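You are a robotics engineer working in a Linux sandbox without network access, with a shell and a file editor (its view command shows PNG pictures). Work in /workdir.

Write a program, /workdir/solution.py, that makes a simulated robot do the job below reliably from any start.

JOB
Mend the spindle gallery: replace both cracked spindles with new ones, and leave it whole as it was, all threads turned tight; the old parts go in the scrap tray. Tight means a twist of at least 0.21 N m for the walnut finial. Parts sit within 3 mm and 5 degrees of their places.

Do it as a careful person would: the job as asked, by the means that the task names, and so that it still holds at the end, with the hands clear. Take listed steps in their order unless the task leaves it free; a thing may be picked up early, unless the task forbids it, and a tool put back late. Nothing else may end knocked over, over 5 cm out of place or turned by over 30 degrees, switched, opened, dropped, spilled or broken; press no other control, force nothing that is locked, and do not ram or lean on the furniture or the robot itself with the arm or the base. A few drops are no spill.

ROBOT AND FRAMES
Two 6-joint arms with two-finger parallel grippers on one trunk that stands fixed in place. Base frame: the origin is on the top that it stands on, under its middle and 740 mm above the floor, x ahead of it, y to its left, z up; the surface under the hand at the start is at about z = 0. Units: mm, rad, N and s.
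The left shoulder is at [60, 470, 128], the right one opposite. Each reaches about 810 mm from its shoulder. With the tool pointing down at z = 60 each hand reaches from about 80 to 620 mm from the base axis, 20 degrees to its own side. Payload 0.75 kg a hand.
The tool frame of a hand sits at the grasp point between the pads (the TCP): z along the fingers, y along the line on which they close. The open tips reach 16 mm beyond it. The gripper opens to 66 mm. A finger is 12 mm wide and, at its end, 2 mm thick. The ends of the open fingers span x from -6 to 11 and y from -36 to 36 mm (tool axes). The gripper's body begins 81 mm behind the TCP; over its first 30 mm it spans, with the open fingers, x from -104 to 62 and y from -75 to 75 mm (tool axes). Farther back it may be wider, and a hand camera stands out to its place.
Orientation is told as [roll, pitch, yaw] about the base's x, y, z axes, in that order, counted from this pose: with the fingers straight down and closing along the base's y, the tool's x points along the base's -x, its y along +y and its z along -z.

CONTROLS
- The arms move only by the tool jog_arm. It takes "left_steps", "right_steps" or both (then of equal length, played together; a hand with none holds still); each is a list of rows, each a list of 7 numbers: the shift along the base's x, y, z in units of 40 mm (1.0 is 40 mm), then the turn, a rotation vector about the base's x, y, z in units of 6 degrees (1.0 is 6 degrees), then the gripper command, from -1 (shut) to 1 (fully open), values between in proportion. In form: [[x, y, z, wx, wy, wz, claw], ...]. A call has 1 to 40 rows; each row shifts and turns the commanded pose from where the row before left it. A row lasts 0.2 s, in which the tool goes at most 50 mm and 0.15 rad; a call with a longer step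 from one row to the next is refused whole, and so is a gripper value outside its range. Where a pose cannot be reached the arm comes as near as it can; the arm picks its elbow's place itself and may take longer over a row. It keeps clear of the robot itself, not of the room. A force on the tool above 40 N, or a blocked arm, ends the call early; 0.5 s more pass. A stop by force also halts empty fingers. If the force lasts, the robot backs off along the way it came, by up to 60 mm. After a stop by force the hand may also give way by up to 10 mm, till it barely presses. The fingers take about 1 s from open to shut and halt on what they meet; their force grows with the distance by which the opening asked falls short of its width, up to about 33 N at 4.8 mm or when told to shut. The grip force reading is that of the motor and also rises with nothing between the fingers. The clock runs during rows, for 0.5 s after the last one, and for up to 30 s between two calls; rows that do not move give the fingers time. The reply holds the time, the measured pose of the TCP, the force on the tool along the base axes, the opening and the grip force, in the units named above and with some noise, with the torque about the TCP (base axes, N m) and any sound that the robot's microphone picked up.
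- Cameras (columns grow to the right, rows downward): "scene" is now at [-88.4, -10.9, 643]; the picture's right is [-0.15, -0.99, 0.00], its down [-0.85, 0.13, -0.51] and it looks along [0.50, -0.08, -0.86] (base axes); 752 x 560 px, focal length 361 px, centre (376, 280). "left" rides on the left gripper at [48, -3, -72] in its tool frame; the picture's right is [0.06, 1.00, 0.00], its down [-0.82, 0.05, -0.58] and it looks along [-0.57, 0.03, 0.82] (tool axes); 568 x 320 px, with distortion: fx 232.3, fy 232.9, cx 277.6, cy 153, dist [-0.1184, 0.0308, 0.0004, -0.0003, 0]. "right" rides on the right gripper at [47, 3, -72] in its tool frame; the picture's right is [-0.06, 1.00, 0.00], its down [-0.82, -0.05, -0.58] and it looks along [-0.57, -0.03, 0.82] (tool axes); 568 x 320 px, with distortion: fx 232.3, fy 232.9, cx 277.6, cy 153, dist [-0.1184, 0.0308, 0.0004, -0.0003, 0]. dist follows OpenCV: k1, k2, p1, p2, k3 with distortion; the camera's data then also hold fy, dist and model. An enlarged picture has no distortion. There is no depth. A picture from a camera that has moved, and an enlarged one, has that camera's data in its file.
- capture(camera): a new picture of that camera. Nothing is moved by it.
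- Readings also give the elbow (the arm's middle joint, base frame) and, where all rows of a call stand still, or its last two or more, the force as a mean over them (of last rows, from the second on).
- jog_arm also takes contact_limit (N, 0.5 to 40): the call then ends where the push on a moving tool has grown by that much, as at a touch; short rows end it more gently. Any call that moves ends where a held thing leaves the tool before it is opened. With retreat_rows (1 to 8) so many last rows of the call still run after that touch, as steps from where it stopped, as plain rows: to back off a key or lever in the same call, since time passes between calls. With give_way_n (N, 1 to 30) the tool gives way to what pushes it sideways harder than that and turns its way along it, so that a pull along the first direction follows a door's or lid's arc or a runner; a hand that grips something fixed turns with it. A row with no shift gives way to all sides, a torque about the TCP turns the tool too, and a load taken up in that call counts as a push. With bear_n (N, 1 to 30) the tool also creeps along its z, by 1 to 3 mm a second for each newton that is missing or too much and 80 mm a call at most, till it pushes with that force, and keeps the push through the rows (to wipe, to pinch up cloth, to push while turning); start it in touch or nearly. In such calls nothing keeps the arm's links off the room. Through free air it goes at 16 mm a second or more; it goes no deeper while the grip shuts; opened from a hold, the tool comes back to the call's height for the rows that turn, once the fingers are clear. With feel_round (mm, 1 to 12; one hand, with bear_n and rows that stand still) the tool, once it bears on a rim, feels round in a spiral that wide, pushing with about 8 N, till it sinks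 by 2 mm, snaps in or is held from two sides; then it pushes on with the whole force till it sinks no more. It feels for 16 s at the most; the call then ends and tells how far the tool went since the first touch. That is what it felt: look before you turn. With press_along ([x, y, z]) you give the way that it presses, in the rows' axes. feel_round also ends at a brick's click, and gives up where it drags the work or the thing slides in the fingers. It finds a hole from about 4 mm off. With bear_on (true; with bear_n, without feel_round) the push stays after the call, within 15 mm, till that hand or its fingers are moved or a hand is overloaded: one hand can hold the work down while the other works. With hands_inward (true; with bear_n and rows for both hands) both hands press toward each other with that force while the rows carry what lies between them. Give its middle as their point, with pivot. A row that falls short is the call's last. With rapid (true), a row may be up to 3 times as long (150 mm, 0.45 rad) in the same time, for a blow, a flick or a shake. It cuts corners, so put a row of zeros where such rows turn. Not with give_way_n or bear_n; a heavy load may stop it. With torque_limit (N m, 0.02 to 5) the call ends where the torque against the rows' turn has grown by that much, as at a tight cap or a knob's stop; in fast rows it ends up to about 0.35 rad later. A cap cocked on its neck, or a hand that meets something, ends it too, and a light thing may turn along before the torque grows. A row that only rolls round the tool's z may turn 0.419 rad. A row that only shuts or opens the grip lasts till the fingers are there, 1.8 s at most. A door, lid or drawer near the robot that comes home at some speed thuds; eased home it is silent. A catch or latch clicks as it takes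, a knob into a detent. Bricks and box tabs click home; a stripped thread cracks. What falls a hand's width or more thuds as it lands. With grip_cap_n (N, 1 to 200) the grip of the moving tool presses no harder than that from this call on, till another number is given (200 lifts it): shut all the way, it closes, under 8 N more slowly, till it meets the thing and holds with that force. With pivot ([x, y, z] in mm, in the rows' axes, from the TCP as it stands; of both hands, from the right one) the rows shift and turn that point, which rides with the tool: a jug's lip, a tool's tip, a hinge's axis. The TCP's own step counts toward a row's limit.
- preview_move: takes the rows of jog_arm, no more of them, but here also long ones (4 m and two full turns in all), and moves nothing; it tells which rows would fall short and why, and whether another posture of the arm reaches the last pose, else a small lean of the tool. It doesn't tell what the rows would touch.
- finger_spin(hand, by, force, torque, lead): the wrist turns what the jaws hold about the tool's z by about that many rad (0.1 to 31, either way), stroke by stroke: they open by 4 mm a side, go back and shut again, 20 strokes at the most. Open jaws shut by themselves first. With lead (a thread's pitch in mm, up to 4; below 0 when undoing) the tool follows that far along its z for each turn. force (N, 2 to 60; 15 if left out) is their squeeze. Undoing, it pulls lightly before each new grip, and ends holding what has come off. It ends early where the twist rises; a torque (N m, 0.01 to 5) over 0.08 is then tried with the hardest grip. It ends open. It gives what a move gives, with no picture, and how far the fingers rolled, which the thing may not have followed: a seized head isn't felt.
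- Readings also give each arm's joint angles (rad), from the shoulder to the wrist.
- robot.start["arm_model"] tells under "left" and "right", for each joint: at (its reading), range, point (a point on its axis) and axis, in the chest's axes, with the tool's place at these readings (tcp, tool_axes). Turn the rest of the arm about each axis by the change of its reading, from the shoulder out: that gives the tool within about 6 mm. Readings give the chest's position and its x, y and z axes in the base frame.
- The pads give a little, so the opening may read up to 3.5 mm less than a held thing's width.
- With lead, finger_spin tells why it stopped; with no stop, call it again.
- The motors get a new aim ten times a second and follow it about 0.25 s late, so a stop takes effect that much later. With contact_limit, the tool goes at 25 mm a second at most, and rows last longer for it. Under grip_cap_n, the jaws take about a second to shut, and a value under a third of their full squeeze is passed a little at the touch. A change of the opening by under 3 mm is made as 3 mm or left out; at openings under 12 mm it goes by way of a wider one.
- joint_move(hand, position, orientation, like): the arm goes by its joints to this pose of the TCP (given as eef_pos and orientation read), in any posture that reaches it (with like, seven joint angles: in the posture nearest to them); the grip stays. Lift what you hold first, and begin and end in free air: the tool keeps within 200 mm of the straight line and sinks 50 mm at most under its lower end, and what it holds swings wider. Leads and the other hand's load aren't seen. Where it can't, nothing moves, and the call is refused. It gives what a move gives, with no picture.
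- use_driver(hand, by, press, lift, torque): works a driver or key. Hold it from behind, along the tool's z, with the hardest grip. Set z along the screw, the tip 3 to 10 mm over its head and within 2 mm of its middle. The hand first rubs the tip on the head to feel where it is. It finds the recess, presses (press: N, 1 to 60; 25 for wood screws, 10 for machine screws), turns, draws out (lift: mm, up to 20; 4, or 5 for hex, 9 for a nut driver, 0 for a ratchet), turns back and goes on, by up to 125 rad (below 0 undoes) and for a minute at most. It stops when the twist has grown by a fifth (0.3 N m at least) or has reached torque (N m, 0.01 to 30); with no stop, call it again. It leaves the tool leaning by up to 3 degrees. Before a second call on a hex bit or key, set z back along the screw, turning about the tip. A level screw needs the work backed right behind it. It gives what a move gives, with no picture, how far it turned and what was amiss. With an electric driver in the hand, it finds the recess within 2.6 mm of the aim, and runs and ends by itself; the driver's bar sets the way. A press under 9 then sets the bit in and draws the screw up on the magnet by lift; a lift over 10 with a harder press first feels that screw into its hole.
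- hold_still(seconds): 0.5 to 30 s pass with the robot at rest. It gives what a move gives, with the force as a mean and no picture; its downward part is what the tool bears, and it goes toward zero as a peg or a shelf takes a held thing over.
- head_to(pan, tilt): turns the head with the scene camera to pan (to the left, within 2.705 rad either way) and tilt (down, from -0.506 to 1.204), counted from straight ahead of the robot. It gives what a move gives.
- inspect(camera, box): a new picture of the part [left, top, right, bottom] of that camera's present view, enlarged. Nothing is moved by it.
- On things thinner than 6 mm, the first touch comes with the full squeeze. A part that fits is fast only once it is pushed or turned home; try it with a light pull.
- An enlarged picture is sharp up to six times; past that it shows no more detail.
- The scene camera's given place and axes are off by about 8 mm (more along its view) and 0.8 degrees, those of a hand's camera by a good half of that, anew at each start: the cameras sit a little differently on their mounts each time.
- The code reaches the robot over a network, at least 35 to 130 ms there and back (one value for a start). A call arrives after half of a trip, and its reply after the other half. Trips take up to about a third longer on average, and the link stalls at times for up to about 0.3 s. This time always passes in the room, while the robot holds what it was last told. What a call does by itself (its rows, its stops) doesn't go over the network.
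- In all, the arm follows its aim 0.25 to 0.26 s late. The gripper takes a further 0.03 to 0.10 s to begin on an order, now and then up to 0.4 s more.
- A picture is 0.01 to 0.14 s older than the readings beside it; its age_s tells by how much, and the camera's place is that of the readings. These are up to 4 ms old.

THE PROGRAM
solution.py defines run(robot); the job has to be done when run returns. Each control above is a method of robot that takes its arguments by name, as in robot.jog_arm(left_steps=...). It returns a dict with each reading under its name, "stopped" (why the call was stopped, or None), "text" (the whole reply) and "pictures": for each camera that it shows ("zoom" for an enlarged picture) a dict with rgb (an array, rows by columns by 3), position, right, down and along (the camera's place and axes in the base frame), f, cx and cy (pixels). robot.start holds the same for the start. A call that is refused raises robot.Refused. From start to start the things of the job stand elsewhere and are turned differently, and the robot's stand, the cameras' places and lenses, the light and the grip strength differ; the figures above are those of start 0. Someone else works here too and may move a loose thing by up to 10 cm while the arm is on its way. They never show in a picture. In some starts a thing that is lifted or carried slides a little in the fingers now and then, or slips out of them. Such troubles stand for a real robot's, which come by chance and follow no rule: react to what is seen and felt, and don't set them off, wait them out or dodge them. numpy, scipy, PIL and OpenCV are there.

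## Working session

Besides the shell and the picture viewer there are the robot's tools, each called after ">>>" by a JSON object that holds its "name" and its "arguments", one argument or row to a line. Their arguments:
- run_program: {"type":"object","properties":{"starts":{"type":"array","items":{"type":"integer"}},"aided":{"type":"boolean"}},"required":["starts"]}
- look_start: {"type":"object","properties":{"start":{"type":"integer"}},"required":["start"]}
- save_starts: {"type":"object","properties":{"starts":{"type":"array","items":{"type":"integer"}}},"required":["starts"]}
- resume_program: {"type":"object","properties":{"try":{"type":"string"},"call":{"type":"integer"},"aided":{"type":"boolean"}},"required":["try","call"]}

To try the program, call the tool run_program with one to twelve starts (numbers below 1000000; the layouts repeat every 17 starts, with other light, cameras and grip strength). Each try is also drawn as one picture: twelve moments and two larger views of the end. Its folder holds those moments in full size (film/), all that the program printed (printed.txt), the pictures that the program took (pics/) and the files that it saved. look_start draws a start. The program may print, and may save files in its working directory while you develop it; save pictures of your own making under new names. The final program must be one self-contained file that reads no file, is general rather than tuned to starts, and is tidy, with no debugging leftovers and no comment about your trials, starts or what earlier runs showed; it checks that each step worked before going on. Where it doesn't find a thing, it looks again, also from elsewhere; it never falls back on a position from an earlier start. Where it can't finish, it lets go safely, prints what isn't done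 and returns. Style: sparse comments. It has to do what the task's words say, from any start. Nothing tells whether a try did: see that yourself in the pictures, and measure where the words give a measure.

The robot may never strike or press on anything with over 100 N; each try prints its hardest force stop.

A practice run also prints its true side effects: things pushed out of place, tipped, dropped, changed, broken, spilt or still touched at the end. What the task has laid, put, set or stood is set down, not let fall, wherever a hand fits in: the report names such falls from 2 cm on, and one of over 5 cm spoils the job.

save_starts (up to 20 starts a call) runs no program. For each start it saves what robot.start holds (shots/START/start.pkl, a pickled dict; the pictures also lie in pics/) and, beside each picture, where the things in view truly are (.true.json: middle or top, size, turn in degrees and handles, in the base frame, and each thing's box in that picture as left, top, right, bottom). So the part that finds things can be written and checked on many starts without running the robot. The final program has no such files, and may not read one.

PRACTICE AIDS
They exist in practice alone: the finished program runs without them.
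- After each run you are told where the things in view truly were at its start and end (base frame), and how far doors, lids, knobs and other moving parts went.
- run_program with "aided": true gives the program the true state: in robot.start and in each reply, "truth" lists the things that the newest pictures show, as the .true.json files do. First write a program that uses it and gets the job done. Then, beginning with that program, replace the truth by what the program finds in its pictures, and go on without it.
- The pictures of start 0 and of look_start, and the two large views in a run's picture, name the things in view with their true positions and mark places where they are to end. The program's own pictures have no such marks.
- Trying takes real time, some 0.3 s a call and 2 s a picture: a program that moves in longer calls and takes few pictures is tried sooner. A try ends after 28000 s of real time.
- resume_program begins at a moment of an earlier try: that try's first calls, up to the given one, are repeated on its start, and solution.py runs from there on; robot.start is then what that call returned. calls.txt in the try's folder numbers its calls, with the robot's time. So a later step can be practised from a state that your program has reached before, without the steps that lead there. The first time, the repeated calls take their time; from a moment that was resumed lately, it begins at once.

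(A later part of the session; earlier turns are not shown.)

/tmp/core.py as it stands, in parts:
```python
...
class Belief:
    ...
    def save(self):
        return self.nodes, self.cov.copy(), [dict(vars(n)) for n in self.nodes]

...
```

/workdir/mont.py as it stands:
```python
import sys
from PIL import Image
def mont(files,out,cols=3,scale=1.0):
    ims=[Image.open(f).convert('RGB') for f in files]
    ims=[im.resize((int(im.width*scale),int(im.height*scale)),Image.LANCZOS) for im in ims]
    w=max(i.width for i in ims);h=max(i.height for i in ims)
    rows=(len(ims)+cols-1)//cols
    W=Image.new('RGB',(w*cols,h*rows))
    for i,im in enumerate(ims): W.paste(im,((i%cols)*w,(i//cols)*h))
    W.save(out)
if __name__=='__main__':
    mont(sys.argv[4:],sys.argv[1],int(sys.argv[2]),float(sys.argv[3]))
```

```bash
cd /workdir && cat src/c_arm.py src/d_find.py
```

```text
# ---------------------------------------------------------------- arms

JOINTS = [0, 1, 3, 4, 5, 6]
OPEN_WIDTH, WRIST_REACH = 66.0, 594.0
STIFFNESS = np.array([100, 95, 250, 45, 45, 10.0])
BACK_OFF = np.array([15, 12, 15, 21, 24, 24]) * 1e-3


class Hand(Node):
    """The true tool frame. Its parameters are the errors of the joint readings."""

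    def __init__(self, arm):
        super().__init__(arm.side + " hand")
        self.arm, self.error = arm, np.zeros(6)

    def basis(self):
        return self.arm.forward(self.arm.q + self.error, True)[1]

    def nudge(self, d):
        self.error = self.error + d
        self.T = self.arm.forward(self.arm.q + self.error)


class Arm:
    """One arm. Its poses are true ones: the readings, plus joint errors that the cameras measure.

    Each joint trails its command by a sag, plus or minus a friction band according to the way it moves.
    """

    def __init__(self, robot, side, belief):
        self.robot, self.side, self.belief = robot, side, belief
        start = robot.start
        model, chest = start["arm_model"][side], np.array(start["chest position"], float)
        self.q0, self.limits = np.array(model["at"])[JOINTS], np.array(model["range"])[JOINTS]
        self.points, self.axes = np.array(model["point"])[JOINTS] + chest, unit(np.array(model["axis"])[JOINTS])
        self.tool0 = pose(model["tcp"] + chest, Rotation.from_matrix(np.array(model["tool_axes"]).T).as_matrix())
        self.shoulder = self.points[1]
        self.doubt = np.full(6, 0.005 ** 2)
        self.bias = np.zeros(6)
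        self.claw = 1.0
        self.hand, self.q = Hand(self), self.q0
        belief.loosen(self.hand, np.diag(np.array([1.0, 1.2, 1.5, 2.0, 2.0, 2.0]) * DEG) ** 2)
        self.take(start)
        self.command, self.adrift = self.aim(self.q), True
        self.lens = inv(self.read) @ camera_pose(start["pictures"][side])
        self.camera = Node(side + " camera", self.lens.copy(), parent=self.hand)
        belief.loosen(self.camera, spread(5, 0.45, 0.45))

    @property
    def error(self):
        return self.hand.error

    def forward(self, q, jacobian=False, links=6):
        T, axes, points = np.eye(4), [], []
        for a, p, d in zip(self.axes[:links], self.points, q - self.q0):
            axes.append(T[:3, :3] @ a)
            points.append(apply(T, p))
            R = turn(a * d)
            T = T @ pose(p - R @ p, R)
        T = T @ self.tool0 if links == 6 else T
        if jacobian:
            return T, np.vstack([np.cross(axes, T[:3, 3] - points).T, np.transpose(axes)])
        return T

    def seed(self, T):
        """Joint angles near this pose, with the elbow up and the wrist unflipped."""
        d = T[:3, 3] - 200 * T[:3, 2] - self.shoulder
        azimuth = np.arctan2(d[1], d[0])
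        x, y, z = T[:3, 2] @ turn(UP * azimuth)
        q = np.array([azimuth * self.axes[0, 2], 0.3, 1.2, 0, np.arctan2(-z, x), 0])
        F = self.forward(q, True)
        q[5] = F[1][3:, 5] @ rotvec(T[:3, :3] @ F[0][:3, :3].T)
        return q

    def inverse(self, T, q=None):
        q = self.seed(T) if q is None else q
        for _ in range(40):
            F, J = self.forward(q, True)
            e = np.r_[T[:3, 3] - F[:3, 3], 200 * rotvec(T[:3, :3] @ F[:3, :3].T)]
            if np.abs(e).max() < 0.005:
                break
            J[3:] *= 200
            d = np.linalg.solve(J.T @ J + 4 * np.eye(6), J.T @ e)
            q = q + d * min(1, 0.4 / np.abs(d).max())
        return q

    def solve(self, T):
        """The joint readings for this pose, or None if it is not comfortably within reach."""
        if np.linalg.norm(T[:3, 3] - 200 * T[:3, 2] - self.shoulder) > WRIST_REACH:
            return None
        q = self.inverse(T)
        if np.linalg.norm(self.forward(q)[:3, 3] - T[:3, 3]) > 1:
            return None
        q = q - self.error
        q[5] = wrap(q[5])
        return q if self.margin(q) > 0.05 else None

    def margin(self, q):
        """How far the nearest joint is from a limit or from an awkward posture."""
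        return min((q - self.limits[:, 0]).min(), (self.limits[:, 1] - q).min(), q[1] + 0.7, q[2] - 0.15, q[4] - 0.15)

    def azimuth(self, p):
        return np.arctan2(p[1] - self.shoulder[1], p[0] - self.shoulder[0])

    def parts(self, q=None, width=None):
        """Point clouds of the hand's parts, the forearm and the upper arm."""
        q = (self.q if q is None else q) + self.error
        T = self.forward(q)
        elbow = self.forward(q, links=2)
        ends = [apply(T, [0, 0, -200]), apply(elbow, self.points[2]), self.shoulder + 0.0]
        ends[2] = 0.4 * ends[1] + 0.6 * ends[2]
        ball = 45 * np.vstack([np.eye(3), -np.eye(3)])
        links = [(np.linspace(a, b, 7)[:, None] + ball).reshape(-1, 3) for a, b in zip(ends, ends[1:])]
        return [apply(T, P) for P in hand_parts(round(self.width if width is None else width))] + links

    def take(self, reply):
        s = self.side
        R = Rotation.from_euler("xyz", reply[s + "_orientation"]).as_matrix() @ np.diag([-1.0, 1, -1])
        self.read = pose(reply[s + "_eef_pos"], R)
        q = self.inverse(self.read, np.array(reply[s + "_joint angles"])[JOINTS])
        moved = np.abs(q - self.q)
        self.belief.loosen(self.hand, np.diag(0.003 ** 2 * (moved + moved[1:3].sum()) + 0.0005 ** 2))
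        self.q, self.width = q, reply[s + "_width"]
        self.force = np.array(reply.get(s + "_mean force", reply[s + "_force"]))
        self.torque = np.array(reply[s + "_torque"])
        self.hand.T = self.forward(self.q + self.error)

    def lag(self, q):
        """Each joint's sag under gravity and its friction band, in rad, and the Jacobian."""
        T, J = self.forward(q, True)
        hand = np.cross(J[3:].T, 200 * T[:3, 2])[:, 2] / 100
        wrist = J[2] / 100 - hand
        camera = np.cross(J[3:].T, T[:3, 0])[:, 2]
        sag = [0, 5.4, 1.5, 0, 0, 0] * wrist + [0, 1.8, 0.3, 3, 1.8, 0] * hand + [0, 2.5, -2, -2, -2, 0] * camera
        band = np.array([1.7, 5.8 + 3.0 * abs(wrist[1] + 0.35 * hand[1]), 4.3, 1.8, 4.5, 1.2])
        return sag * 1e-3, band * 1e-3, J

    def aim(self, q, way=0.0, push=(0, 0, 0)):
        """The command under which the joints, moving that way, read q while the hand pushes with that force."""
        sag, band, J = self.lag(q)
        return self.forward(q + sag + way * band + self.bias + J[:3].T @ push / 1000 / STIFFNESS)

    def anchor(self):
        """Make the command exactly known again, in free air."""
        if self.adrift:
            self.command = self.aim(self.q)
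            angles = Rotation.from_matrix(self.command[:3, :3] @ np.diag([-1.0, 1, -1])).as_euler("xyz")
            try:
                self.take(self.robot.joint_move(hand=self.side, position=self.command[:3, 3].tolist(),
                                                orientation=angles.tolist(), like=np.insert(self.q, 2, 0).tolist()))
                self.adrift = False
            except self.robot.Refused:
                pass

    def rows_to(self, T):
        d, w = T[:3, 3] - self.command[:3, 3], rotvec(T[:3, :3] @ self.command[:3, :3].T)
        n = int(max(1, np.ceil(np.linalg.norm(d) / 48), np.ceil(np.linalg.norm(w) / 0.145)))
        self.command = T
        return [[*(d / n / 40), *(w / n / (6 * DEG)), self.claw]] * n

    def still(self, count):
        return [[0] * 6 + [self.claw]] * count

    def jog(self, rows, **options):
        """Gives the reason for a stop, or None."""
        for i in range(0, len(rows), 40):
            reply = self.robot.jog_arm(**{self.side + "_steps": rows[i:i + 40]}, **options)
            self.take(reply)
            if reply["stopped"]:
                self.command = self.read if "now the measured one" in reply["stopped"] else self.aim(self.q)
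                self.adrift = True
                break
        return reply["stopped"]

    def play(self, path, push=(0, 0, 0), learn=True, **options):
        """Run through these joint readings, leading each joint by its friction; then let the friction go slack."""
        rows, last, way, travel, before = [], self.q, np.zeros(6), np.zeros(6), self.q
        for q in path:
            going = np.abs(q - last) > 0.0012
            turned = going & (np.sign(q - last) != way)
            way = np.where(going, np.sign(q - last), way)
            travel = np.where(turned, 0, travel) + np.abs(q - last) * going
            last = np.where(going, q, last)
            rows += self.rows_to(self.aim(q, way, push))
        rows += self.still(3)
        rows += self.rows_to(self.aim(path[-1], 0.0, push))
        stopped = self.jog(rows + self.still(1), **options)
        self.doubt = self.doubt + 0.0007 ** 2 + 0.003 ** 2 * np.abs(self.q - before).sum()
        if learn and not stopped:
            gain = self.doubt / (self.doubt + 0.0015 ** 2) * (travel > 0.005)
            self.bias = np.clip(self.bias + gain * (path[-1] - self.q), -0.03, 0.03)
            self.doubt = self.doubt * (1 - gain)
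        return stopped

    def line(self, A, B, q, step, last_step):
        """Joint readings along a straight line, slowing down at its end."""
        d = B[:3, 3] - A[:3, 3]
        w = rotvec(B[:3, :3] @ A[:3, :3].T)
        length = max(np.linalg.norm(d), 300 * np.linalg.norm(w), 1e-6)
        left, size = [0.0], min(step, last_step)
        while left[-1] + 1.3 * size < length:
            left.append(left[-1] + size)
            size = min(step, size * 1.7)
        path = []
        for s in 1 - np.array(left[::-1]) / length:
            q = self.inverse(pose(A[:3, 3] + s * d, turn(s * w) @ A[:3, :3]), q + self.error) - self.error
            path.append(q)
        return path

    def move(self, *goals, step=12.0, **options):
        path, A = [self.q], self.hand.T
        for B in goals:
            path += self.line(A, B, path[-1], step, 2.0 if B is goals[-1] else step / 2)
            A = B
        return self.play(path[1:], **options)

    def swing(self, *goals, **options):
        """Through these joint readings on straight lines in joint space."""
        path = [self.q]
        for q in goals:
            a = path[-1]
            n = max(1, int(np.ceil((np.abs(q - a) / [0.07, 0.07, 0.1, 0.11, 0.11, 0.12]).max())))
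            s = np.arange(1, n + 1) / n if q is not goals[-1] else np.r_[np.arange(1, n) / n, 1 - 0.45 / n, 1 - 0.15 / n, 1]
            path += [a + k * (q - a) for k in s]
        return self.play(path[1:], **options)

    def approach(self, T, depth=0.0, rise=8.0, **options):
        """Come down on T with every joint sliding, and go on by depth. This repeats to a fraction of a millimetre."""
        top = shifted(T, UP * rise)
        q_top = self.inverse(top, self.q + self.error) - self.error
        path = self.line(top, shifted(T, -UP * depth), q_top, 1.5, 1.5)
        way = np.where(path[-1] - q_top < -0.003, -1, 1)
        way[[0, 3, 5]] = 1
        lead = [q_top - way * BACK_OFF * k for k in (1, 1, 0.8, 0.6, 0.4, 0.2, 0)]
        return self.play(lead + path, learn=depth == 0, **options)

    def press(self, force):
        """Bear down with this force where the hand stands, through the joints' own softness."""
        return self.jog(self.rows_to(self.aim(self.q, 0.0, -UP * force)) + self.still(2))

    def roll(self, angle, step=0.14, **options):
        """Turn about the tool's z."""
        n = int(np.ceil(abs(angle) / step))
        z = self.command[:3, 2]
        self.command = self.command @ pose(yaw=angle)
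        return self.jog([[0, 0, 0, *(z * angle / n / (6 * DEG)), self.claw]] * n + self.still(2), **options)

    def grip(self, width, **options):
        """Ask for this opening; 0 shuts."""
        self.claw = float(np.clip(2 * width / OPEN_WIDTH - 1, -1, 1))
        self.jog(self.still(2), **options)
        return self.width


# ---------------------------------------------------------------- the bench

class Bench:
    """What stands where, kept up to date by the cameras; and the arms' ways between those things."""

    def __init__(self, robot):
        self.robot, self.belief = robot, Belief()
        self.arms = self.left, self.right = [Arm(robot, side, self.belief) for side in ("left", "right")]
        self.head = Node("head")
        self.eye = Node("scene camera", parent=self.head)
        self.belief.loosen(self.eye, spread(9, 0.9, 0.9))
        self.stand = Node("stand", shapes=STAND)
        self.base = Node("gallery", shapes=BASE)
        self.rail = Node("handrail", pose(UP * RAIL_SEAT), RAIL, self.base)
        self.finial = Node("finial", pose(UP * RAIL_TOP), FINIAL, self.base)
        self.spindles = {x: Node("spindle", pose((x, 0, BASE_TOP - TENON)), SPINDLE, self.base) for x in SLOTS}
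        self.holder, self.tray = Node("holder", shapes=HOLDER), Node("scrap tray", shapes=TRAY)
        self.leaflet = Node("leaflet", shapes=LEAFLET)
        self.parts = [self.rail, self.finial, *self.spindles.values()]
        self.placed = [self.stand]

    def group(self, thing):
        """The thing with all that rides on it."""
        return [thing] + [p for p in self.parts if thing in p.chain()[1:]]

    def things(self):
        known = self.placed + [arm.hand for arm in self.arms]
        return self.placed + [p for p in self.parts if p.chain()[-1] in known and p not in self.placed]

    def held(self, arm):
        return [p for p in self.parts if p.parent is arm.hand]

    # ------------------------------------------------------------ seeing

    def view(self, arm=None, around=None, pic=None):
        """A picture from this hand's camera, or else the scene camera; enlarged around some points."""
        name, camera = (arm.side, arm.camera) if arm else ("scene", self.eye)
        if around is not None:
            whole = arm.whole if arm else self.whole
            uv = whole.project(around)
            low, high = np.clip(uv.min(0), 0, whole.size), np.clip(uv.max(0), 0, whole.size)
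            half = whole.size / 2 * np.clip(((high - low) / whole.size).max(), 1 / 6, 1)
            middle = np.clip((low + high) / 2, half, whole.size - half)
            box = [int(v) for v in np.r_[middle - half, middle + half].round()]
            pic = self.robot.inspect(camera=name, box=box)["pictures"]["zoom"]
            nominal = arm.read @ arm.lens if arm else self.head.T
            camera = Node("zoom", inv(nominal) @ camera_pose(pic), parent=camera)
        elif pic is None:
            pic = self.robot.capture(camera=name)["pictures"][name]
        view = View(pic, camera)
        if around is None and not arm:
            self.head.T, self.whole = camera_pose(pic), view
        for other in self.arms:
            if other is not arm:
                for P in other.parts():
                    view.cover_hull(P)
        for side in (1, -1) if arm else ():
            near, far = (view.project(apply(arm.hand.T, finger_corners(arm.width, side, n))) for n in (38, 60))
            out = unit(view.project(apply(arm.hand.T, [0, 60 * side, -10])) - view.project(apply(arm.hand.T, [0, 0, -10])))
            down = unit(far[4] - near[3])
            view.cover(np.vstack([near[0] + 3000 * out + 600 * down, near[:4], far[4], far[4] + 3000 * down]))
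        return view

    def fit(self, views, things, least=0.6, coarse=True):
        """Fit the things to the views; undo it, and give None, unless that share of their edges is found."""
        saved = self.belief.save()
        fit = Fit(self.belief, views, things, [t for t in self.things() if t is not self.stand], coarse)
        count, share = fit.support()
        if count >= 20 and share >= least:
            return fit
        self.belief.restore(saved)
        return None

    def find_fingers(self, arm, pic):
        """Measure where the hand's camera sits, from the fingertips in its picture."""
        arm.whole = View(pic, arm.camera)
        tips = Node("fingers", None, [Wire(finger_corners(arm.width, side)) for side in (1, -1)], arm.hand)
        return self.fit([arm.whole], [tips], 0.8)

    def search(self, thing, view, patch, colour, centres, yaws, least=0.6):
        """Find a thing that stands on the bench anywhere among these places."""
        start, old = self.belief.save(), thing.T
        best, best_score = None, 0.0
        for T in sweep(view, patch, colour, centres, yaws):
            thing.T = T
            self.belief.reset(thing, flat(12, 4))
            fit = self.fit([view], self.group(thing), least)
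            score = fit.support()[1] if fit else 0.0
            if score > best_score:
                best, best_score = self.belief.save(), score
            self.belief.restore(start)
            if score > 0.85:
                break
        thing.T = old
        if best:
            self.belief.restore(best)
            self.placed = [t for t in self.placed if t is not thing] + [thing]
        return best is not None

    # ------------------------------------------------------------ moving

    def clearance(self, arm, q, width=None, ignore=()):
        """Least distance of the arm, and of what it holds, from everything else."""
        held = self.held(arm)
        T = arm.forward(q + arm.error)
        P = np.vstack(arm.parts(q, width) + [apply(T @ p.T, surface(p)) for p in held])
        gap = P[:, 2].min()
        for thing in self.things():
            if thing not in held and thing not in ignore:
                near = P if thing is self.stand else P[np.linalg.norm(P - thing.at, axis=1) < radius(thing) + min(gap, 60)]
                gap = min(gap, thing.distance(near).min(initial=np.inf))
        return min(gap, 60.0)

    def route_gap(self, arm, route):
        """By how much a route through these joint readings keeps the wanted distance, or fails to."""
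        path = np.vstack([np.linspace(a, b, int((np.abs(b - a) / [0.03, 0.03, 0.04, 0.08, 0.08, 0.12]).max()) + 2)
                          for a, b in zip(route, route[1:])])
        far = [np.abs(path - q) @ [400, 400, 300, 100, 150, 50] for q in (route[0], route[-1])]
        ends = [self.clearance(arm, q) for q in (route[0], route[-1])]
        wanted = np.minimum(30, np.minimum(*(e - 2 + 0.15 * d for e, d in zip(ends, far))))
        worst = np.inf
        for i in np.random.default_rng(0).permutation(len(path)):
            worst = min(worst, self.clearance(arm, path[i]) - wanted[i])
            if worst < -15:
                break
        return worst

    def travel(self, arm, T):
        """Take the hand to a pose in free air, over whatever is in the way."""
        goal = arm.solve(T)
        if goal is None:
            raise Trouble(f"the {arm.side} hand cannot reach {T[:3, 3].round()}")
        rng = np.random.default_rng(0)
        best, best_gap = None, -np.inf
        for n in range(60):
            route = [arm.q, goal]
            if n:
                rise = 0.12 * n if n < 4 else rng.uniform(0.05, 0.6)
                vias = [q + [0, -rise, 0.45 * rise, 0, 0, 0] + (n >= 4) * rng.normal(0, 0.12, 6) for q in route]
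                vias[0][5], vias[1][5] = arm.q[5], goal[5]
                if min(arm.margin(q) for q in vias) < min(0, arm.margin(arm.q)):
                    continue
                route = [arm.q, *vias, goal]
            gap = self.route_gap(arm, route)
            if gap > best_gap:
                best, best_gap = route, gap
            if gap >= 0:
                break
        if best_gap < -15:
            raise Trouble(f"the {arm.side} hand has no free way to {T[:3, 3].round()}")
        stopped = arm.swing(*best[1:])
        if stopped:
            raise Trouble(f"the {arm.side} arm was stopped on its way: {stopped}")
        arm.anchor()

    def park(self, arm):
        side = np.sign(arm.shoulder[1])
        T = tool_pose([320, 430 * side, 300], -0.2 * side)
        if np.linalg.norm(arm.hand.at - T[:3, 3]) > 30:
            self.travel(arm, T)


def surface(thing):
    """Points on a part that a hand carries."""
    shape = thing.shapes[0]
    if isinstance(shape, Box):
        return shape.c + shape.h * grid(np.linspace(-1, 1, 21), (-1, 1), (-1, 1))
    return np.array([r * heading(a) + z * UP for r, z in shape.rz for a in np.arange(6) * np.pi / 3])


def radius(thing):
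    """A sphere of this size about the thing's origin holds it."""
    return {"spindle": 120, "finial": 40, "leaflet": 360}.get(thing.name, 180)
```

```bash
cd /workdir && cat dev/hooks.py dev/survey.py dev/lib.py dev/mk.py; ls dev; ls runs
```

```text
# ---- development hooks
import pickle, time
np.set_printoptions(precision=2, suppress=True, linewidth=220)
_N=[0]; _T0=time.process_time()
def _draw(view,things,blockers):
    im=view.rgb.copy(); im[view.blind]=im[view.blind]*0.7+np.array([0,0,60]); sc=1.5 if im.shape[1]<700 else 1.14
    im=cv2.resize(im,None,fx=sc,fy=sc,interpolation=cv2.INTER_CUBIC)
    o=Outline(view,things,blockers,5); uv=view.project(o.placed(o.P)); r,c=o.search(uv,1.0)
    for p,a,b in zip(uv,r,c):
        cv2.circle(im,tuple((((p+.5)*sc-.5)*16).round().astype(int)),12,(0,255,0) if abs(a)<1.2 and b>.25 else (255,0,255),-1,cv2.LINE_AA,4)
    return im
_init=Fit.__init__
def _fit(self,belief,views,things,blockers=(),coarse=True):
    _init(self,belief,views,things,blockers,coarse); _N[0]+=1
    names=sorted({t.name for t in things})
    print('  fit',_N[0],[v.camera.chain()[v.camera.name=='zoom'].name[:5]+'z'*(v.camera.name=='zoom') for v in views],' '.join('%s %d/%.2f'%(n[:7],*self.support(*[t for t in things if t.name==n])) for n in names),'z %.1f'%self.surprise)
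    for k,v in enumerate(views):
        im=_draw(v,things,blockers); cv2.putText(im,'%d'%_N[0],(5,22),0,.8,(255,255,0),2); cv2.imwrite('fit%03d_%d.jpg'%(_N[0],k),im[...,::-1])
Fit.__init__=_fit
def _short(r,side):
    return '%s F%s M%s w%.1f g%.0f t%.0f'%(np.array(r[side+'_eef_pos']),np.array(r[side+'_force']),np.array(r[side+'_torque']),r[side+'_width'],r[side+'_finger_force'],r['t'])
class Spy:
    def __init__(self,robot): self._r=robot; self.start=robot.start; self.Refused=robot.Refused; self.n=0; self.truth=robot.start.get('truth')
    def __getattr__(self,name):
        f=getattr(self._r,name)
        def g(**k):
            r=f(**k); self.n+=1
            if r.get('truth'): self.truth=r['truth']
            opts={a:b for a,b in k.items() if not a.endswith('steps')}
            if name not in('capture','inspect') and (opts or r['stopped'] or 'sound' in r['text'] or 'heard' in r['text']):
                side=k.get('hand') or ('left' if 'left_steps' in k else 'right')
                print(' #%d'%self.n,name,opts,_short(r,side),'|',r['stopped'],'|',[l for l in r['text'].split('\n') if not l.startswith(('left_','right_','t:','chest','head pan'))])
            return r
        return g
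def truth(robot,*names):
    for t in robot.truth or []:
        if 'centre' in t and any(n in t['name'] for n in names): print('    TRUE',t['name'],t['centre'],t['yaw'],t['tilt'])
def show(n):
    T=n.world; print('    est ',n.name,T[:3,3],'yaw %.1f tilt %.1f'%(yaw_of(T)/DEG,tilt_of(T)/DEG))
import io
class _P(pickle.Pickler):
    def persistent_id(self,o):
        if isinstance(o,Spy): return ('robot',)
        if isinstance(o,type) and globals().get(o.__name__) is o and o.__module__==Spy.__module__: return ('class',o.__name__)
def checkpoint(b,name):
    for v in [b.whole]+[a.whole for a in b.arms]: v._relief={}
    with open('ck_%s.pkl'%name,'wb') as f: _P(f).dump((b,b.robot.n,_N[0]))
    print('CHECKPOINT',name,'call',b.robot.n)
def resume(robot,path):
    class U(pickle.Unpickler):
        def persistent_load(self,p): return robot if p[0]=='robot' else globals()[p[1]]
    b,robot.n,_N[0]=U(open('/workdir/runs/'+path,'rb')).load(); return b

def survey(b):
    robot=b.robot
    for a in b.arms: b.find_fingers(a,robot.start['pictures'][a.side])
    for a in b.arms: b.park(a)
    v=b.view()
    C=grid(np.arange(80,560,5.),np.arange(-450,450,5.),[0.]); Y=np.arange(-180,0,4)*DEG
    b.search(b.base,v,rectangle(300,32,144),'wood',C,Y)
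    b.search(b.holder,v,rectangle(184,96,22),'wood',C,Y+np.pi/2)
    b.search(b.tray,v,rectangle(130,190,30),'red',C,Y)
    b.search(b.leaflet,v,LEAFLET_FACE,'pale',grid(np.arange(380,760,8.),np.arange(-250,250,8.),[0.]),np.arange(-135,-45,3)*DEG)
    z=b.view(around=apply(b.base.world,grid((-160,160),(-50,50),(0,180))))
    b.fit([z],b.group(b.base))
    for n in (b.base,b.holder,b.tray,b.leaflet): show(n)
    truth(robot,'base','holder','tray','leaflet')

import sys,glob,json,pickle,time
import numpy as np
from PIL import Image
np.set_printoptions(precision=2,suppress=True,linewidth=200)
def source():
    order=['a_geom','a2_parts','b_vision','c_arm','d_find','e_job']
    import os
    return ''.join(open(f'/workdir/src/{n}.py').read() for n in order if os.path.exists(f'/workdir/src/{n}.py'))
open('/tmp/core.py','w').write(source()); sys.path.insert(0,'/tmp')
from core import *
def loadpic(f):
    p=json.load(open(f.replace('.png','.json'))); p['rgb']=np.array(Image.open(f).convert('RGB')); return p
def draw(view,things,blockers=(),scale=2,gain=1.0,spacing=4,hits=True):
    im=np.clip(255*(view.rgb/255.)**(1/gain),0,255).astype(np.uint8)
    im=cv2.resize(im,None,fx=scale,fy=scale,interpolation=cv2.INTER_CUBIC)
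    o=Outline(view,things,blockers,spacing); uv=view.project(o.placed(o.P)); r,c=o.search(uv,1.0)
    for p,a,b in zip(uv,r,c):
        cv2.circle(im,tuple((((p+.5)*scale-.5)*16).round().astype(int)),int(10*max(1,scale/1.5)),(0,255,0) if abs(a)<1.2 and b>.25 else (0,120,255),-1,cv2.LINE_AA,4)
    return im
def sheet(ims,out,cols=2):
    h=max(i.shape[0] for i in ims);w=max(i.shape[1] for i in ims);rows=(len(ims)+cols-1)//cols
    W=np.zeros((h*rows,w*cols,3),np.uint8)
    for k,i in enumerate(ims): W[k//cols*h:k//cols*h+i.shape[0],k%cols*w:k%cols*w+i.shape[1]]=i
    Image.fromarray(W).save(out)
import sys
sys.path.insert(0,'/workdir/dev')
from lib import source
open('/workdir/solution.py','w').write(source()+''.join(open(f).read() for f in sys.argv[1:]))
__pycache__
an1.py
an10.py
an11.py
an12.py
an13.py
an14.py
an2.py
an3.py
an4.py
an5.py
an6.py
an7.py
an8.py
an9.py
hooks.py
kin.py
lib.py
mk.py
survey.py
t1.py
x1.py
x2.py
x3.py
x4.py
x5.py
x6.py
002_start1
003_start4
004_start4
005_start4
006_start4
007_start4
008_start0
009_start13
009_start4
010_start4
011_start0
012_start0
013_start0
014_start0
015_start0
015_start4
016_start0
```

View /workdir/start0/pics/000_scene.png

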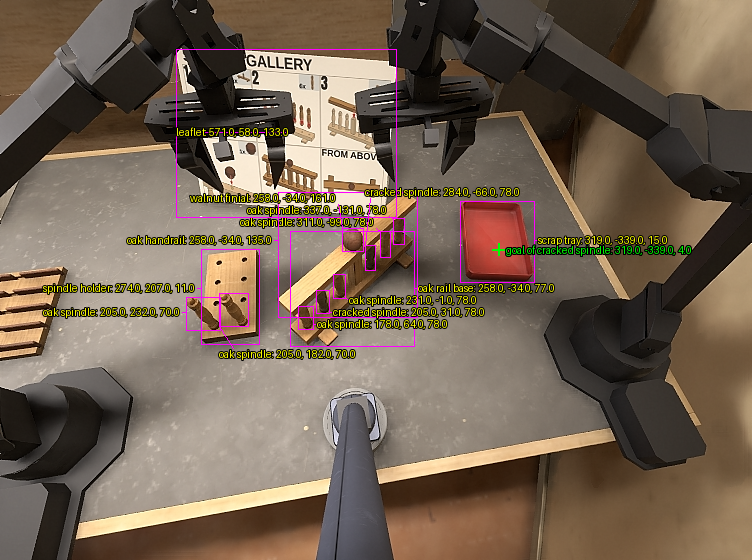

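```bash
cd /workdir && cat dev/x4.py dev/x5.py dev/x6.py; ls shots/0 shots/0/pics; cat shots/0/pics/*scene.true.json | head -c 5000
```

```text
def survey(b):
    robot=b.robot
    for a in b.arms: b.find_fingers(a,robot.start['pictures'][a.side])
    for a in b.arms: b.park(a)
    v=b.view()
    C=grid(np.arange(80,560,5.),np.arange(-450,450,5.),[0.]); Y=np.arange(-180,0,4)*DEG
    b.search(b.base,v,rectangle(300,32,144),'wood',C,Y)
    b.search(b.holder,v,rectangle(184,96,22),'wood',C,Y+np.pi/2)
    b.search(b.tray,v,rectangle(130,190,30),'red',C,Y)
    b.search(b.leaflet,v,LEAFLET_FACE,'pale',grid(np.arange(380,760,8.),np.arange(-250,250,8.),[0.]),np.arange(-135,-45,3)*DEG)
    z=b.view(around=apply(b.base.world,grid((-160,160),(-50,50),(0,180))))
    b.fit([z],b.group(b.base))
    for n in (b.base,b.holder,b.tray,b.leaflet): show(n)
    truth(robot,'base','holder','tray','leaflet')

def run(robot):
    robot=Spy(robot); b=Bench(robot); survey(b)
    a=min(b.arms,key=lambda a:np.linalg.norm(a.shoulder-b.finial.at))
    yaw=a.azimuth(b.finial.at)
    b.travel(a,tool_pose(b.finial.at+UP*75,yaw))
    b.belief.loosen(b.base,flat(2,1)); b.fit([b.view(a)],b.group(b.base)); show(b.base); print(a.error/DEG)
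    T=tool_pose(b.finial.at+UP*22,yaw)
    a.grip(55); a.move(shifted(T,UP*10)); a.approach(T)
    b.belief.loosen(b.base,flat(1,.5)); b.fit([b.view(a)],b.group(b.base)); print('finial in hand',apply(inv(a.hand.T),b.finial.at),tilt_of(a.hand.T)/DEG)
    checkpoint(b,'finial')
    for by,lead in ((-0.5,None),(-1.5,None),(-1.5,-1.5),(1.0,1.5)):
        r=robot.finger_spin(hand=a.side,by=by,force=20,torque=0.6,**({'lead':lead} if lead else {})); a.take(r); print(a.q,a.hand.at)
        b.view(a); truth(robot,'base','finial')

def run(robot):
    robot=Spy(robot); b=Bench(robot); survey(b); rng=np.random.default_rng(0)
    def rep(tag): print('%-10s'%tag,a.hand.at-T[:3,3],rotvec(a.hand.T[:3,:3]@T[:3,:3].T)*1e3,'%.2f'%a.q[5],a.force,a.bias*1e3)
    for a,p in ((b.right,[258,-34,215]),(b.left,[200,200,200]),(b.right,[200,-250,100])):
        T=tool_pose(p,a.azimuth(p)); b.travel(a,T); rep('travel')
        for i in range(5):
            a.approach(T); rep('approach')
        a.jog(a.still(30)); rep('hold')
        for s in (2.6,-5.2,5.2,-2.6):
            a.roll(s); rep('roll')
        for i in range(8):
            T=shifted(T,rng.normal(0,2,3)*[1,1,0]); a.move(T); rep('small')
        T0=T
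        for i in range(4):
            T=shifted(T0,UP*(-10 if i%2==0 else 0)); a.move(T,step=3); rep('vert')
        b.park(a)

def run(robot):
    import pickle
    log=[]
    rng=np.random.default_rng(1)
    for side,sg in (('right',-1),('left',1)):
        R=Arm(robot,side,Belief())
        p=[300,440*sg,330]
        r=robot.joint_move(hand=side,position=p,orientation=[0,0,0]); R.take(r); print(r['text'][-300:],R.read[:3,3])
        R.command=tool_pose(p,0)
        amp=np.array([20,55,30,22,30,22])*1e-3
        for i in range(30):
            while True:
                rr=rng.uniform(220,660); az=-sg*rng.uniform(0,0.1); z=rng.uniform(130,300); lean=rng.uniform(-15,50)*DEG
                if side=='left': z=max(z,230)
                T=tool_pose(np.array([60,470*sg,z])+rr*heading(az),az+rng.uniform(-2.4,2.4)*(lean<.2)+rng.uniform(-.5,.5),lean)
                q=R.solve(T)
                if q is not None and q[1]>-.4 and R.margin(q)>.12: break
            for s in (1,-1):
                rows=[]
                if s==1:
                    q1=R.inverse(R.command,R.q)
                    for k in np.linspace(0,1,int(np.abs(q-q1).max()/.1)+2)[1:]: rows+=R.rows_to(R.forward(q1+k*(q-q1)))
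                for k in (1,1,1,1,0.7,0.5,0.35,0.2,0.1,0.05,0,0,0):
                    rows+=R.rows_to(R.forward(q-s*amp*k))
                R.jog(rows); log.append((side,q,s,R.q.copy(),R.reply['stopped'],R.reply[side+'_force'],R.force,R.torque))
            if i%5==0:
                R.jog([[0]*6+[1]]*30); log.append((side,q,0,R.q.copy(),R.reply['stopped'],R.reply[side+'_force'],R.force,R.torque))
        print(R.reply['text'][-500:], list(R.reply))
    pickle.dump((robot.start,log),open('log.pkl','wb'))
shots/0:
pics
start.pkl

shots/0/pics:
000_left.json
000_left.png
000_left.true.json
000_right.json
000_right.png
000_right.true.json
000_scene.json
000_scene.png
000_scene.true.json
{"time_s": 0.0, "things": [{"name": "oak rail base", "centre": [258.0, -34.0, 77.0], "size": [300.0, 96.0, 154.0], "yaw": -51.0, "tilt": 0, "foot_top_z": [0.0, 154.0], "box": [290, 231, 414, 346]}, {"name": "oak spindle", "centre": [178.0, 64.0, 78.0], "size": [19.0, 19.0, 116.0], "yaw": -51.0, "tilt": 0, "foot_top_z": [20.0, 136.0], "box": [298, 306, 313, 329]}, {"name": "oak spindle", "centre": [205.0, 232.0, 70.0], "size": [19.0, 19.0, 116.0], "yaw": -90.0, "tilt": 0, "foot_top_z": [12.0, 128.0], "box": [186, 297, 220, 330]}, {"name": "oak spindle", "centre": [231.0, -1.0, 78.0], "size": [19.0, 19.0, 116.0], "yaw": -51.0, "tilt": 0, "foot_top_z": [20.0, 136.0], "box": [333, 274, 345, 298]}, {"name": "oak spindle", "centre": [205.0, 182.0, 70.0], "size": [19.0, 19.0, 116.0], "yaw": -90.0, "tilt": 0, "foot_top_z": [12.0, 128.0], "box": [219, 293, 248, 326]}, {"name": "oak spindle", "centre": [311.0, -99.0, 78.0], "size": [19.0, 19.0, 116.0], "yaw": -51.0, "tilt": 0, "foot_top_z": [20.0, 136.0], "box": [380, 231, 390, 257]}, {"name": "oak spindle", "centre": [337.0, -131.0, 78.0], "size":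 [19.0, 19.0, 116.0], "yaw": -51.0, "tilt": 0, "foot_top_z": [20.0, 136.0], "box": [393, 218, 404, 244]}, {"name": "oak handrail", "centre": [258.0, -34.0, 135.0], "size": [300.0, 32.0, 18.0], "yaw": -51.0, "tilt": 0, "foot_top_z": [126.0, 144.0], "box": [278, 192, 417, 317]}, {"name": "walnut finial", "centre": [258.0, -34.0, 161.0], "size": [33.0, 33.0, 34.0], "yaw": -51.0, "tilt": 0, "foot_top_z": [144.0, 177.0], "box": [342, 228, 363, 251]}, {"name": "cracked spindle", "centre": [205.0, 31.0, 78.0], "size": [19.0, 19.0, 116.0], "yaw": -51.0, "tilt": 0, "foot_top_z": [20.0, 136.0], "box": [316, 290, 329, 313]}, {"name": "cracked spindle", "centre": [284.0, -66.0, 78.0], "size": [19.0, 19.0, 116.0], "yaw": -51.0, "tilt": 0, "foot_top_z": [20.0, 136.0], "box": [365, 245, 375, 270]}, {"name": "scrap tray", "top": [319.0, -339.0, 4.0], "size": [120.0, 180.0], "yaw": -102.0}, {"name": "spindle holder", "centre": [274.0, 207.0, 11.0], "size": [96.0, 184.0, 22.0], "yaw": -90.0, "tilt": 0, "foot_top_z": [0.0, 22.0], "box": [201, 249, 259, 344]}, {"name": "leaflet", "centre": [571.0, 58.0, 133.0], "size": [420.0, 193.0, 265.0], "yaw": -106.0, "tilt": 0, "foot_top_z": [0.0, 265.0], "box": [176, 49, 396, 217]}, {"name": "scrap tray", "centre": [319.0, -339.0, 15.0], "size": [130.0, 190.0, 30.0], "yaw": -102.0, "tilt": 0, "foot_top_z": [0.0, 30.0], "box": [460, 201, 534, 282]}]}
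```

```bash
cd /workdir/dev && cat > lay.py <<'E'
from lib import *
def layout(s):
    d={}
    for f in glob.glob(f'/workdir/shots/{s}/pics/*.true.json'):
        for t in json.load(open(f))['things']:
            if 'centre' in t: d.setdefault(t['name'],{})[tuple(t['centre'])]=t
    return {k:list(v.values()) for k,v in d.items()}
if __name__=='__main__':
  for s in range(17):
    d=layout(s); st=pickle.load(open(f'/workdir/shots/{s}/start.pkl','rb'))
    f=lambda n:' %s(%4.0f,%4.0f,%4.0f)'%(n[:4],*d[n][0]['centre'][:2],d[n][0]['yaw']) if n in d else ' -'
    print(s,f('oak rail base'),f('spindle holder'),f('scrap tray'),f('leaflet'),[tuple(int(v) for v in t['centre'][:2]) for t in d['cracked spindle']],[tuple(int(v) for v in t['centre'][:2]) for t in d['oak spindle'] if t['centre'][2]<75],[k for k in d if k not in('oak rail base','spindle holder','scrap tray','leaflet','cracked spindle','oak spindle','oak handrail','walnut finial')], np.round(st['arm_model']['left']['point'][1]))
E
python3 lay.py; python3 ../mont.py /tmp/m.png 4 0.5 $(for s in 1 3 5 7 9 10 12 15; do echo ../shots/$s/pics/000_scene.png; done)
```

```text
0  oak ( 258, -34, -51)  spin( 274, 207, -90)  scra( 319,-339,-102)  leaf( 571,  58,-106) [(205, 31), (284, -66)] [(205, 232), (205, 182)] [] [ 60. 470.   0.]
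1  oak ( 323, -38,-128)  spin( 344, 256, -99)  scra( 300,-309,-120)  leaf( 621,  -6, -88) [(375, 29), (297, -71)] [(280, 292), (272, 243)] [] [ 60. 470.   0.]
2  oak ( 260,   6,-104)  spin( 261, 300, -64)  scra( 202,-301, -97)  leaf( 538, -33, -81) [(280, 87), (250, -35)] [(188, 293), (209, 248)] [] [ 60. 470.   0.]
3  oak ( 284,  63, -62)  spin( 206, 330, -82)  scra( 228,-263,-112)  leaf( 525,  -5, -88) [(245, 137), (304, 26)] [(134, 346), (140, 296)] [] [ 60. 470.   0.]
4  oak ( 196,  45, -78)  spin( 212, 333, -82)  scra( 157,-280,-128)  leaf( 451,  20, -86) [(178, 127), (205, 4)] [(141, 349), (147, 299)] ['walnut brace'] [ 60. 470.   0.]
5  oak ( 353,  62, -54)  spin( 343, 318, -94)  scra( 218,-299,-106)  leaf( 614,  58, -89) [(303, 130), (378, 28)] [(276, 348), (273, 298)] [] [ 60. 470.   0.]
6  oak ( 241, -19, -57)  spin( 237, 270, -67)  scra( 215,-306, -79)  leaf( 575, 121,-102) [(195, 51), (264, -54)] [(164, 265), (184, 219)] [] [ 60. 470.   0.]
7  oak ( 375,  41,-120)  spin( 268, 330, -54)  scra( 291,-245,  53)  leaf( 617,   8, -87) [(416, 114), (354, 4)] [(197, 309), (227, 269)] [] [ 60. 470.   0.]
8  oak ( 305,  18,-107)  spin( 382, 303,-122)  scra( 317,-309,-116)  leaf( 626, -54, -89) [(330, 98), (293, -22)] [(337, 361), (311, 318)] [] [ 60. 470.   0.]
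9  oak ( 322, -38, -50)  spin( 300, 215,-107)  scra( 218,-316,-123)  leaf( 612, -28, -95) [(268, 27), (349, -70)] [(242, 259), (227, 212)] [] [ 60. 470.   0.]
10  oak ( 278, -22,-111)  spin( 203, 233, -76)  scra( 194,-283,-106)  leaf( 502, 106, -93) [(308, 57), (264, -61)] [(130, 240), (142, 191)] [] [ 60. 470.   0.]
11  oak ( 193, -35,-110)  spin( 285, 310, -54)  scra( 283,-315, -57)  leaf( 550,  91, -99) [(222, 44), (178, -74)] [(215, 290), (244, 249)] [] [ 60. 470.   0.]
12  oak ( 352,  71,-135)  spin( 230, 320,-123)  -  - [(411, 130), (322, 41)] [(186, 379), (159, 337)] ['walnut brace'] [ 60. 470.   0.]
13  oak ( 236,  65,-162)  spin( 378, 314,-107)  scra( 268,-332, -72)  - [(316, 90)] [(319, 358), (305, 310)] ['walnut brace'] [ 60. 470.   0.]
14  oak ( 185,  26, -61)  spin( 278, 312,-119)  scra( 303,-334, -98)  leaf( 560, -13, -79) [(145, 100), (206, -10)] [(230, 367), (205, 324)] [] [ 60. 470.   0.]
15  oak ( 418,   9, -71)  spin( 259, 277, -62)  scra( 349,-312, -76)  leaf( 632,  58, -89) [(391, 89), (431, -30)] [(186, 267), (209, 222)] [] [ 60. 470.   0.]
16  oak ( 198,   6, -62)  spin( 313, 240, -98)  scra( 221,-312,-113)  leaf( 579,  -8, -88) [(158, 80), (218, -31)] [(248, 274), (241, 225)] [] [ 60. 470.   0.]
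```

View /tmp/m.png

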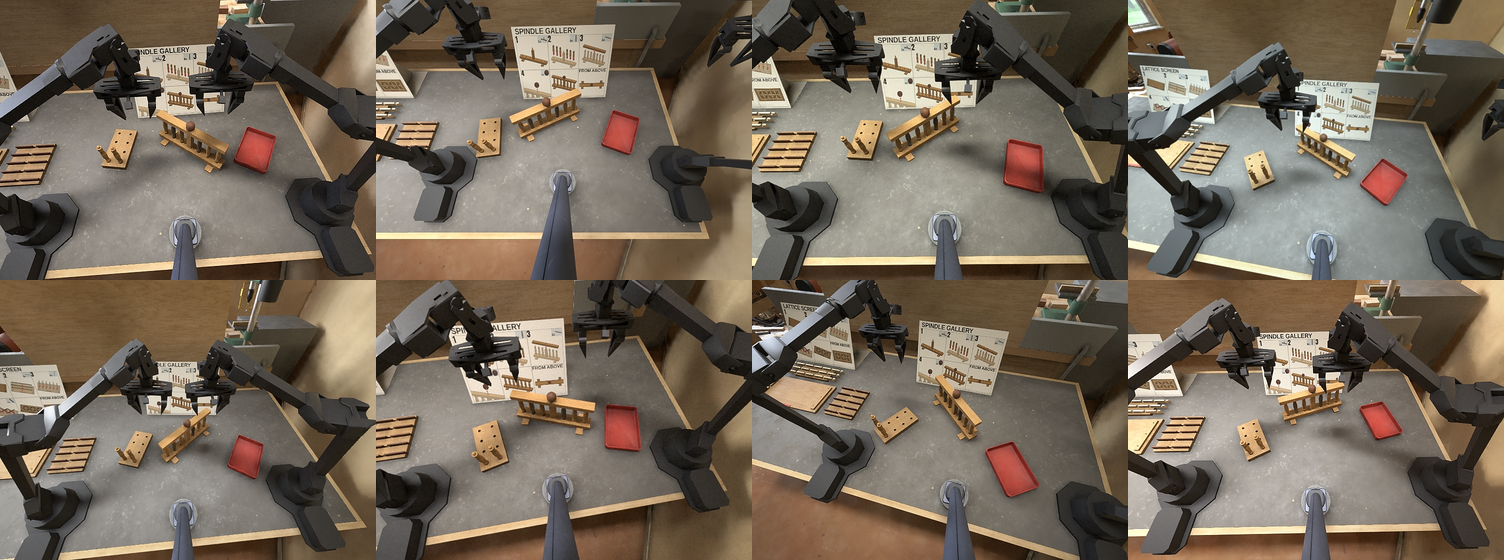

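```bash
cd /workdir; ls runs/003_start4/pics runs/004_start4/pics | head -40; ls pics | head; python3 - <<'E'
from PIL import Image
im=Image.open('/workdir/shots/3/pics/000_scene.png').crop((260,30,510,210)).resize((1250,900),Image.LANCZOS); im.save('/tmp/l.png')
E
```

```text
runs/003_start4/pics:
000_left.json
000_left.png
000_right.json
000_right.png
000_scene.json
000_scene.png
001_zoom.json
001_zoom.png
002_zoom.json
002_zoom.png
003_zoom.json
003_zoom.png
004_zoom.json
004_zoom.png
005_zoom.json
005_zoom.png
006_zoom.json
006_zoom.png
007_zoom.json
007_zoom.png
008_zoom.json
008_zoom.png
009_zoom.json
009_zoom.png
010_zoom.json
010_zoom.png

runs/004_start4/pics:
000_left.json
000_left.png
000_right.json
000_right.png
000_scene.json
000_scene.png
072_right.json
072_right.png
a.png
all0.png
all1.png
b.png
```

```bash
cd /workdir; python3 mont.py /tmp/m.png 4 0.5 runs/003_start4/pics/0*zoom.png
```

```text
(no output)
```

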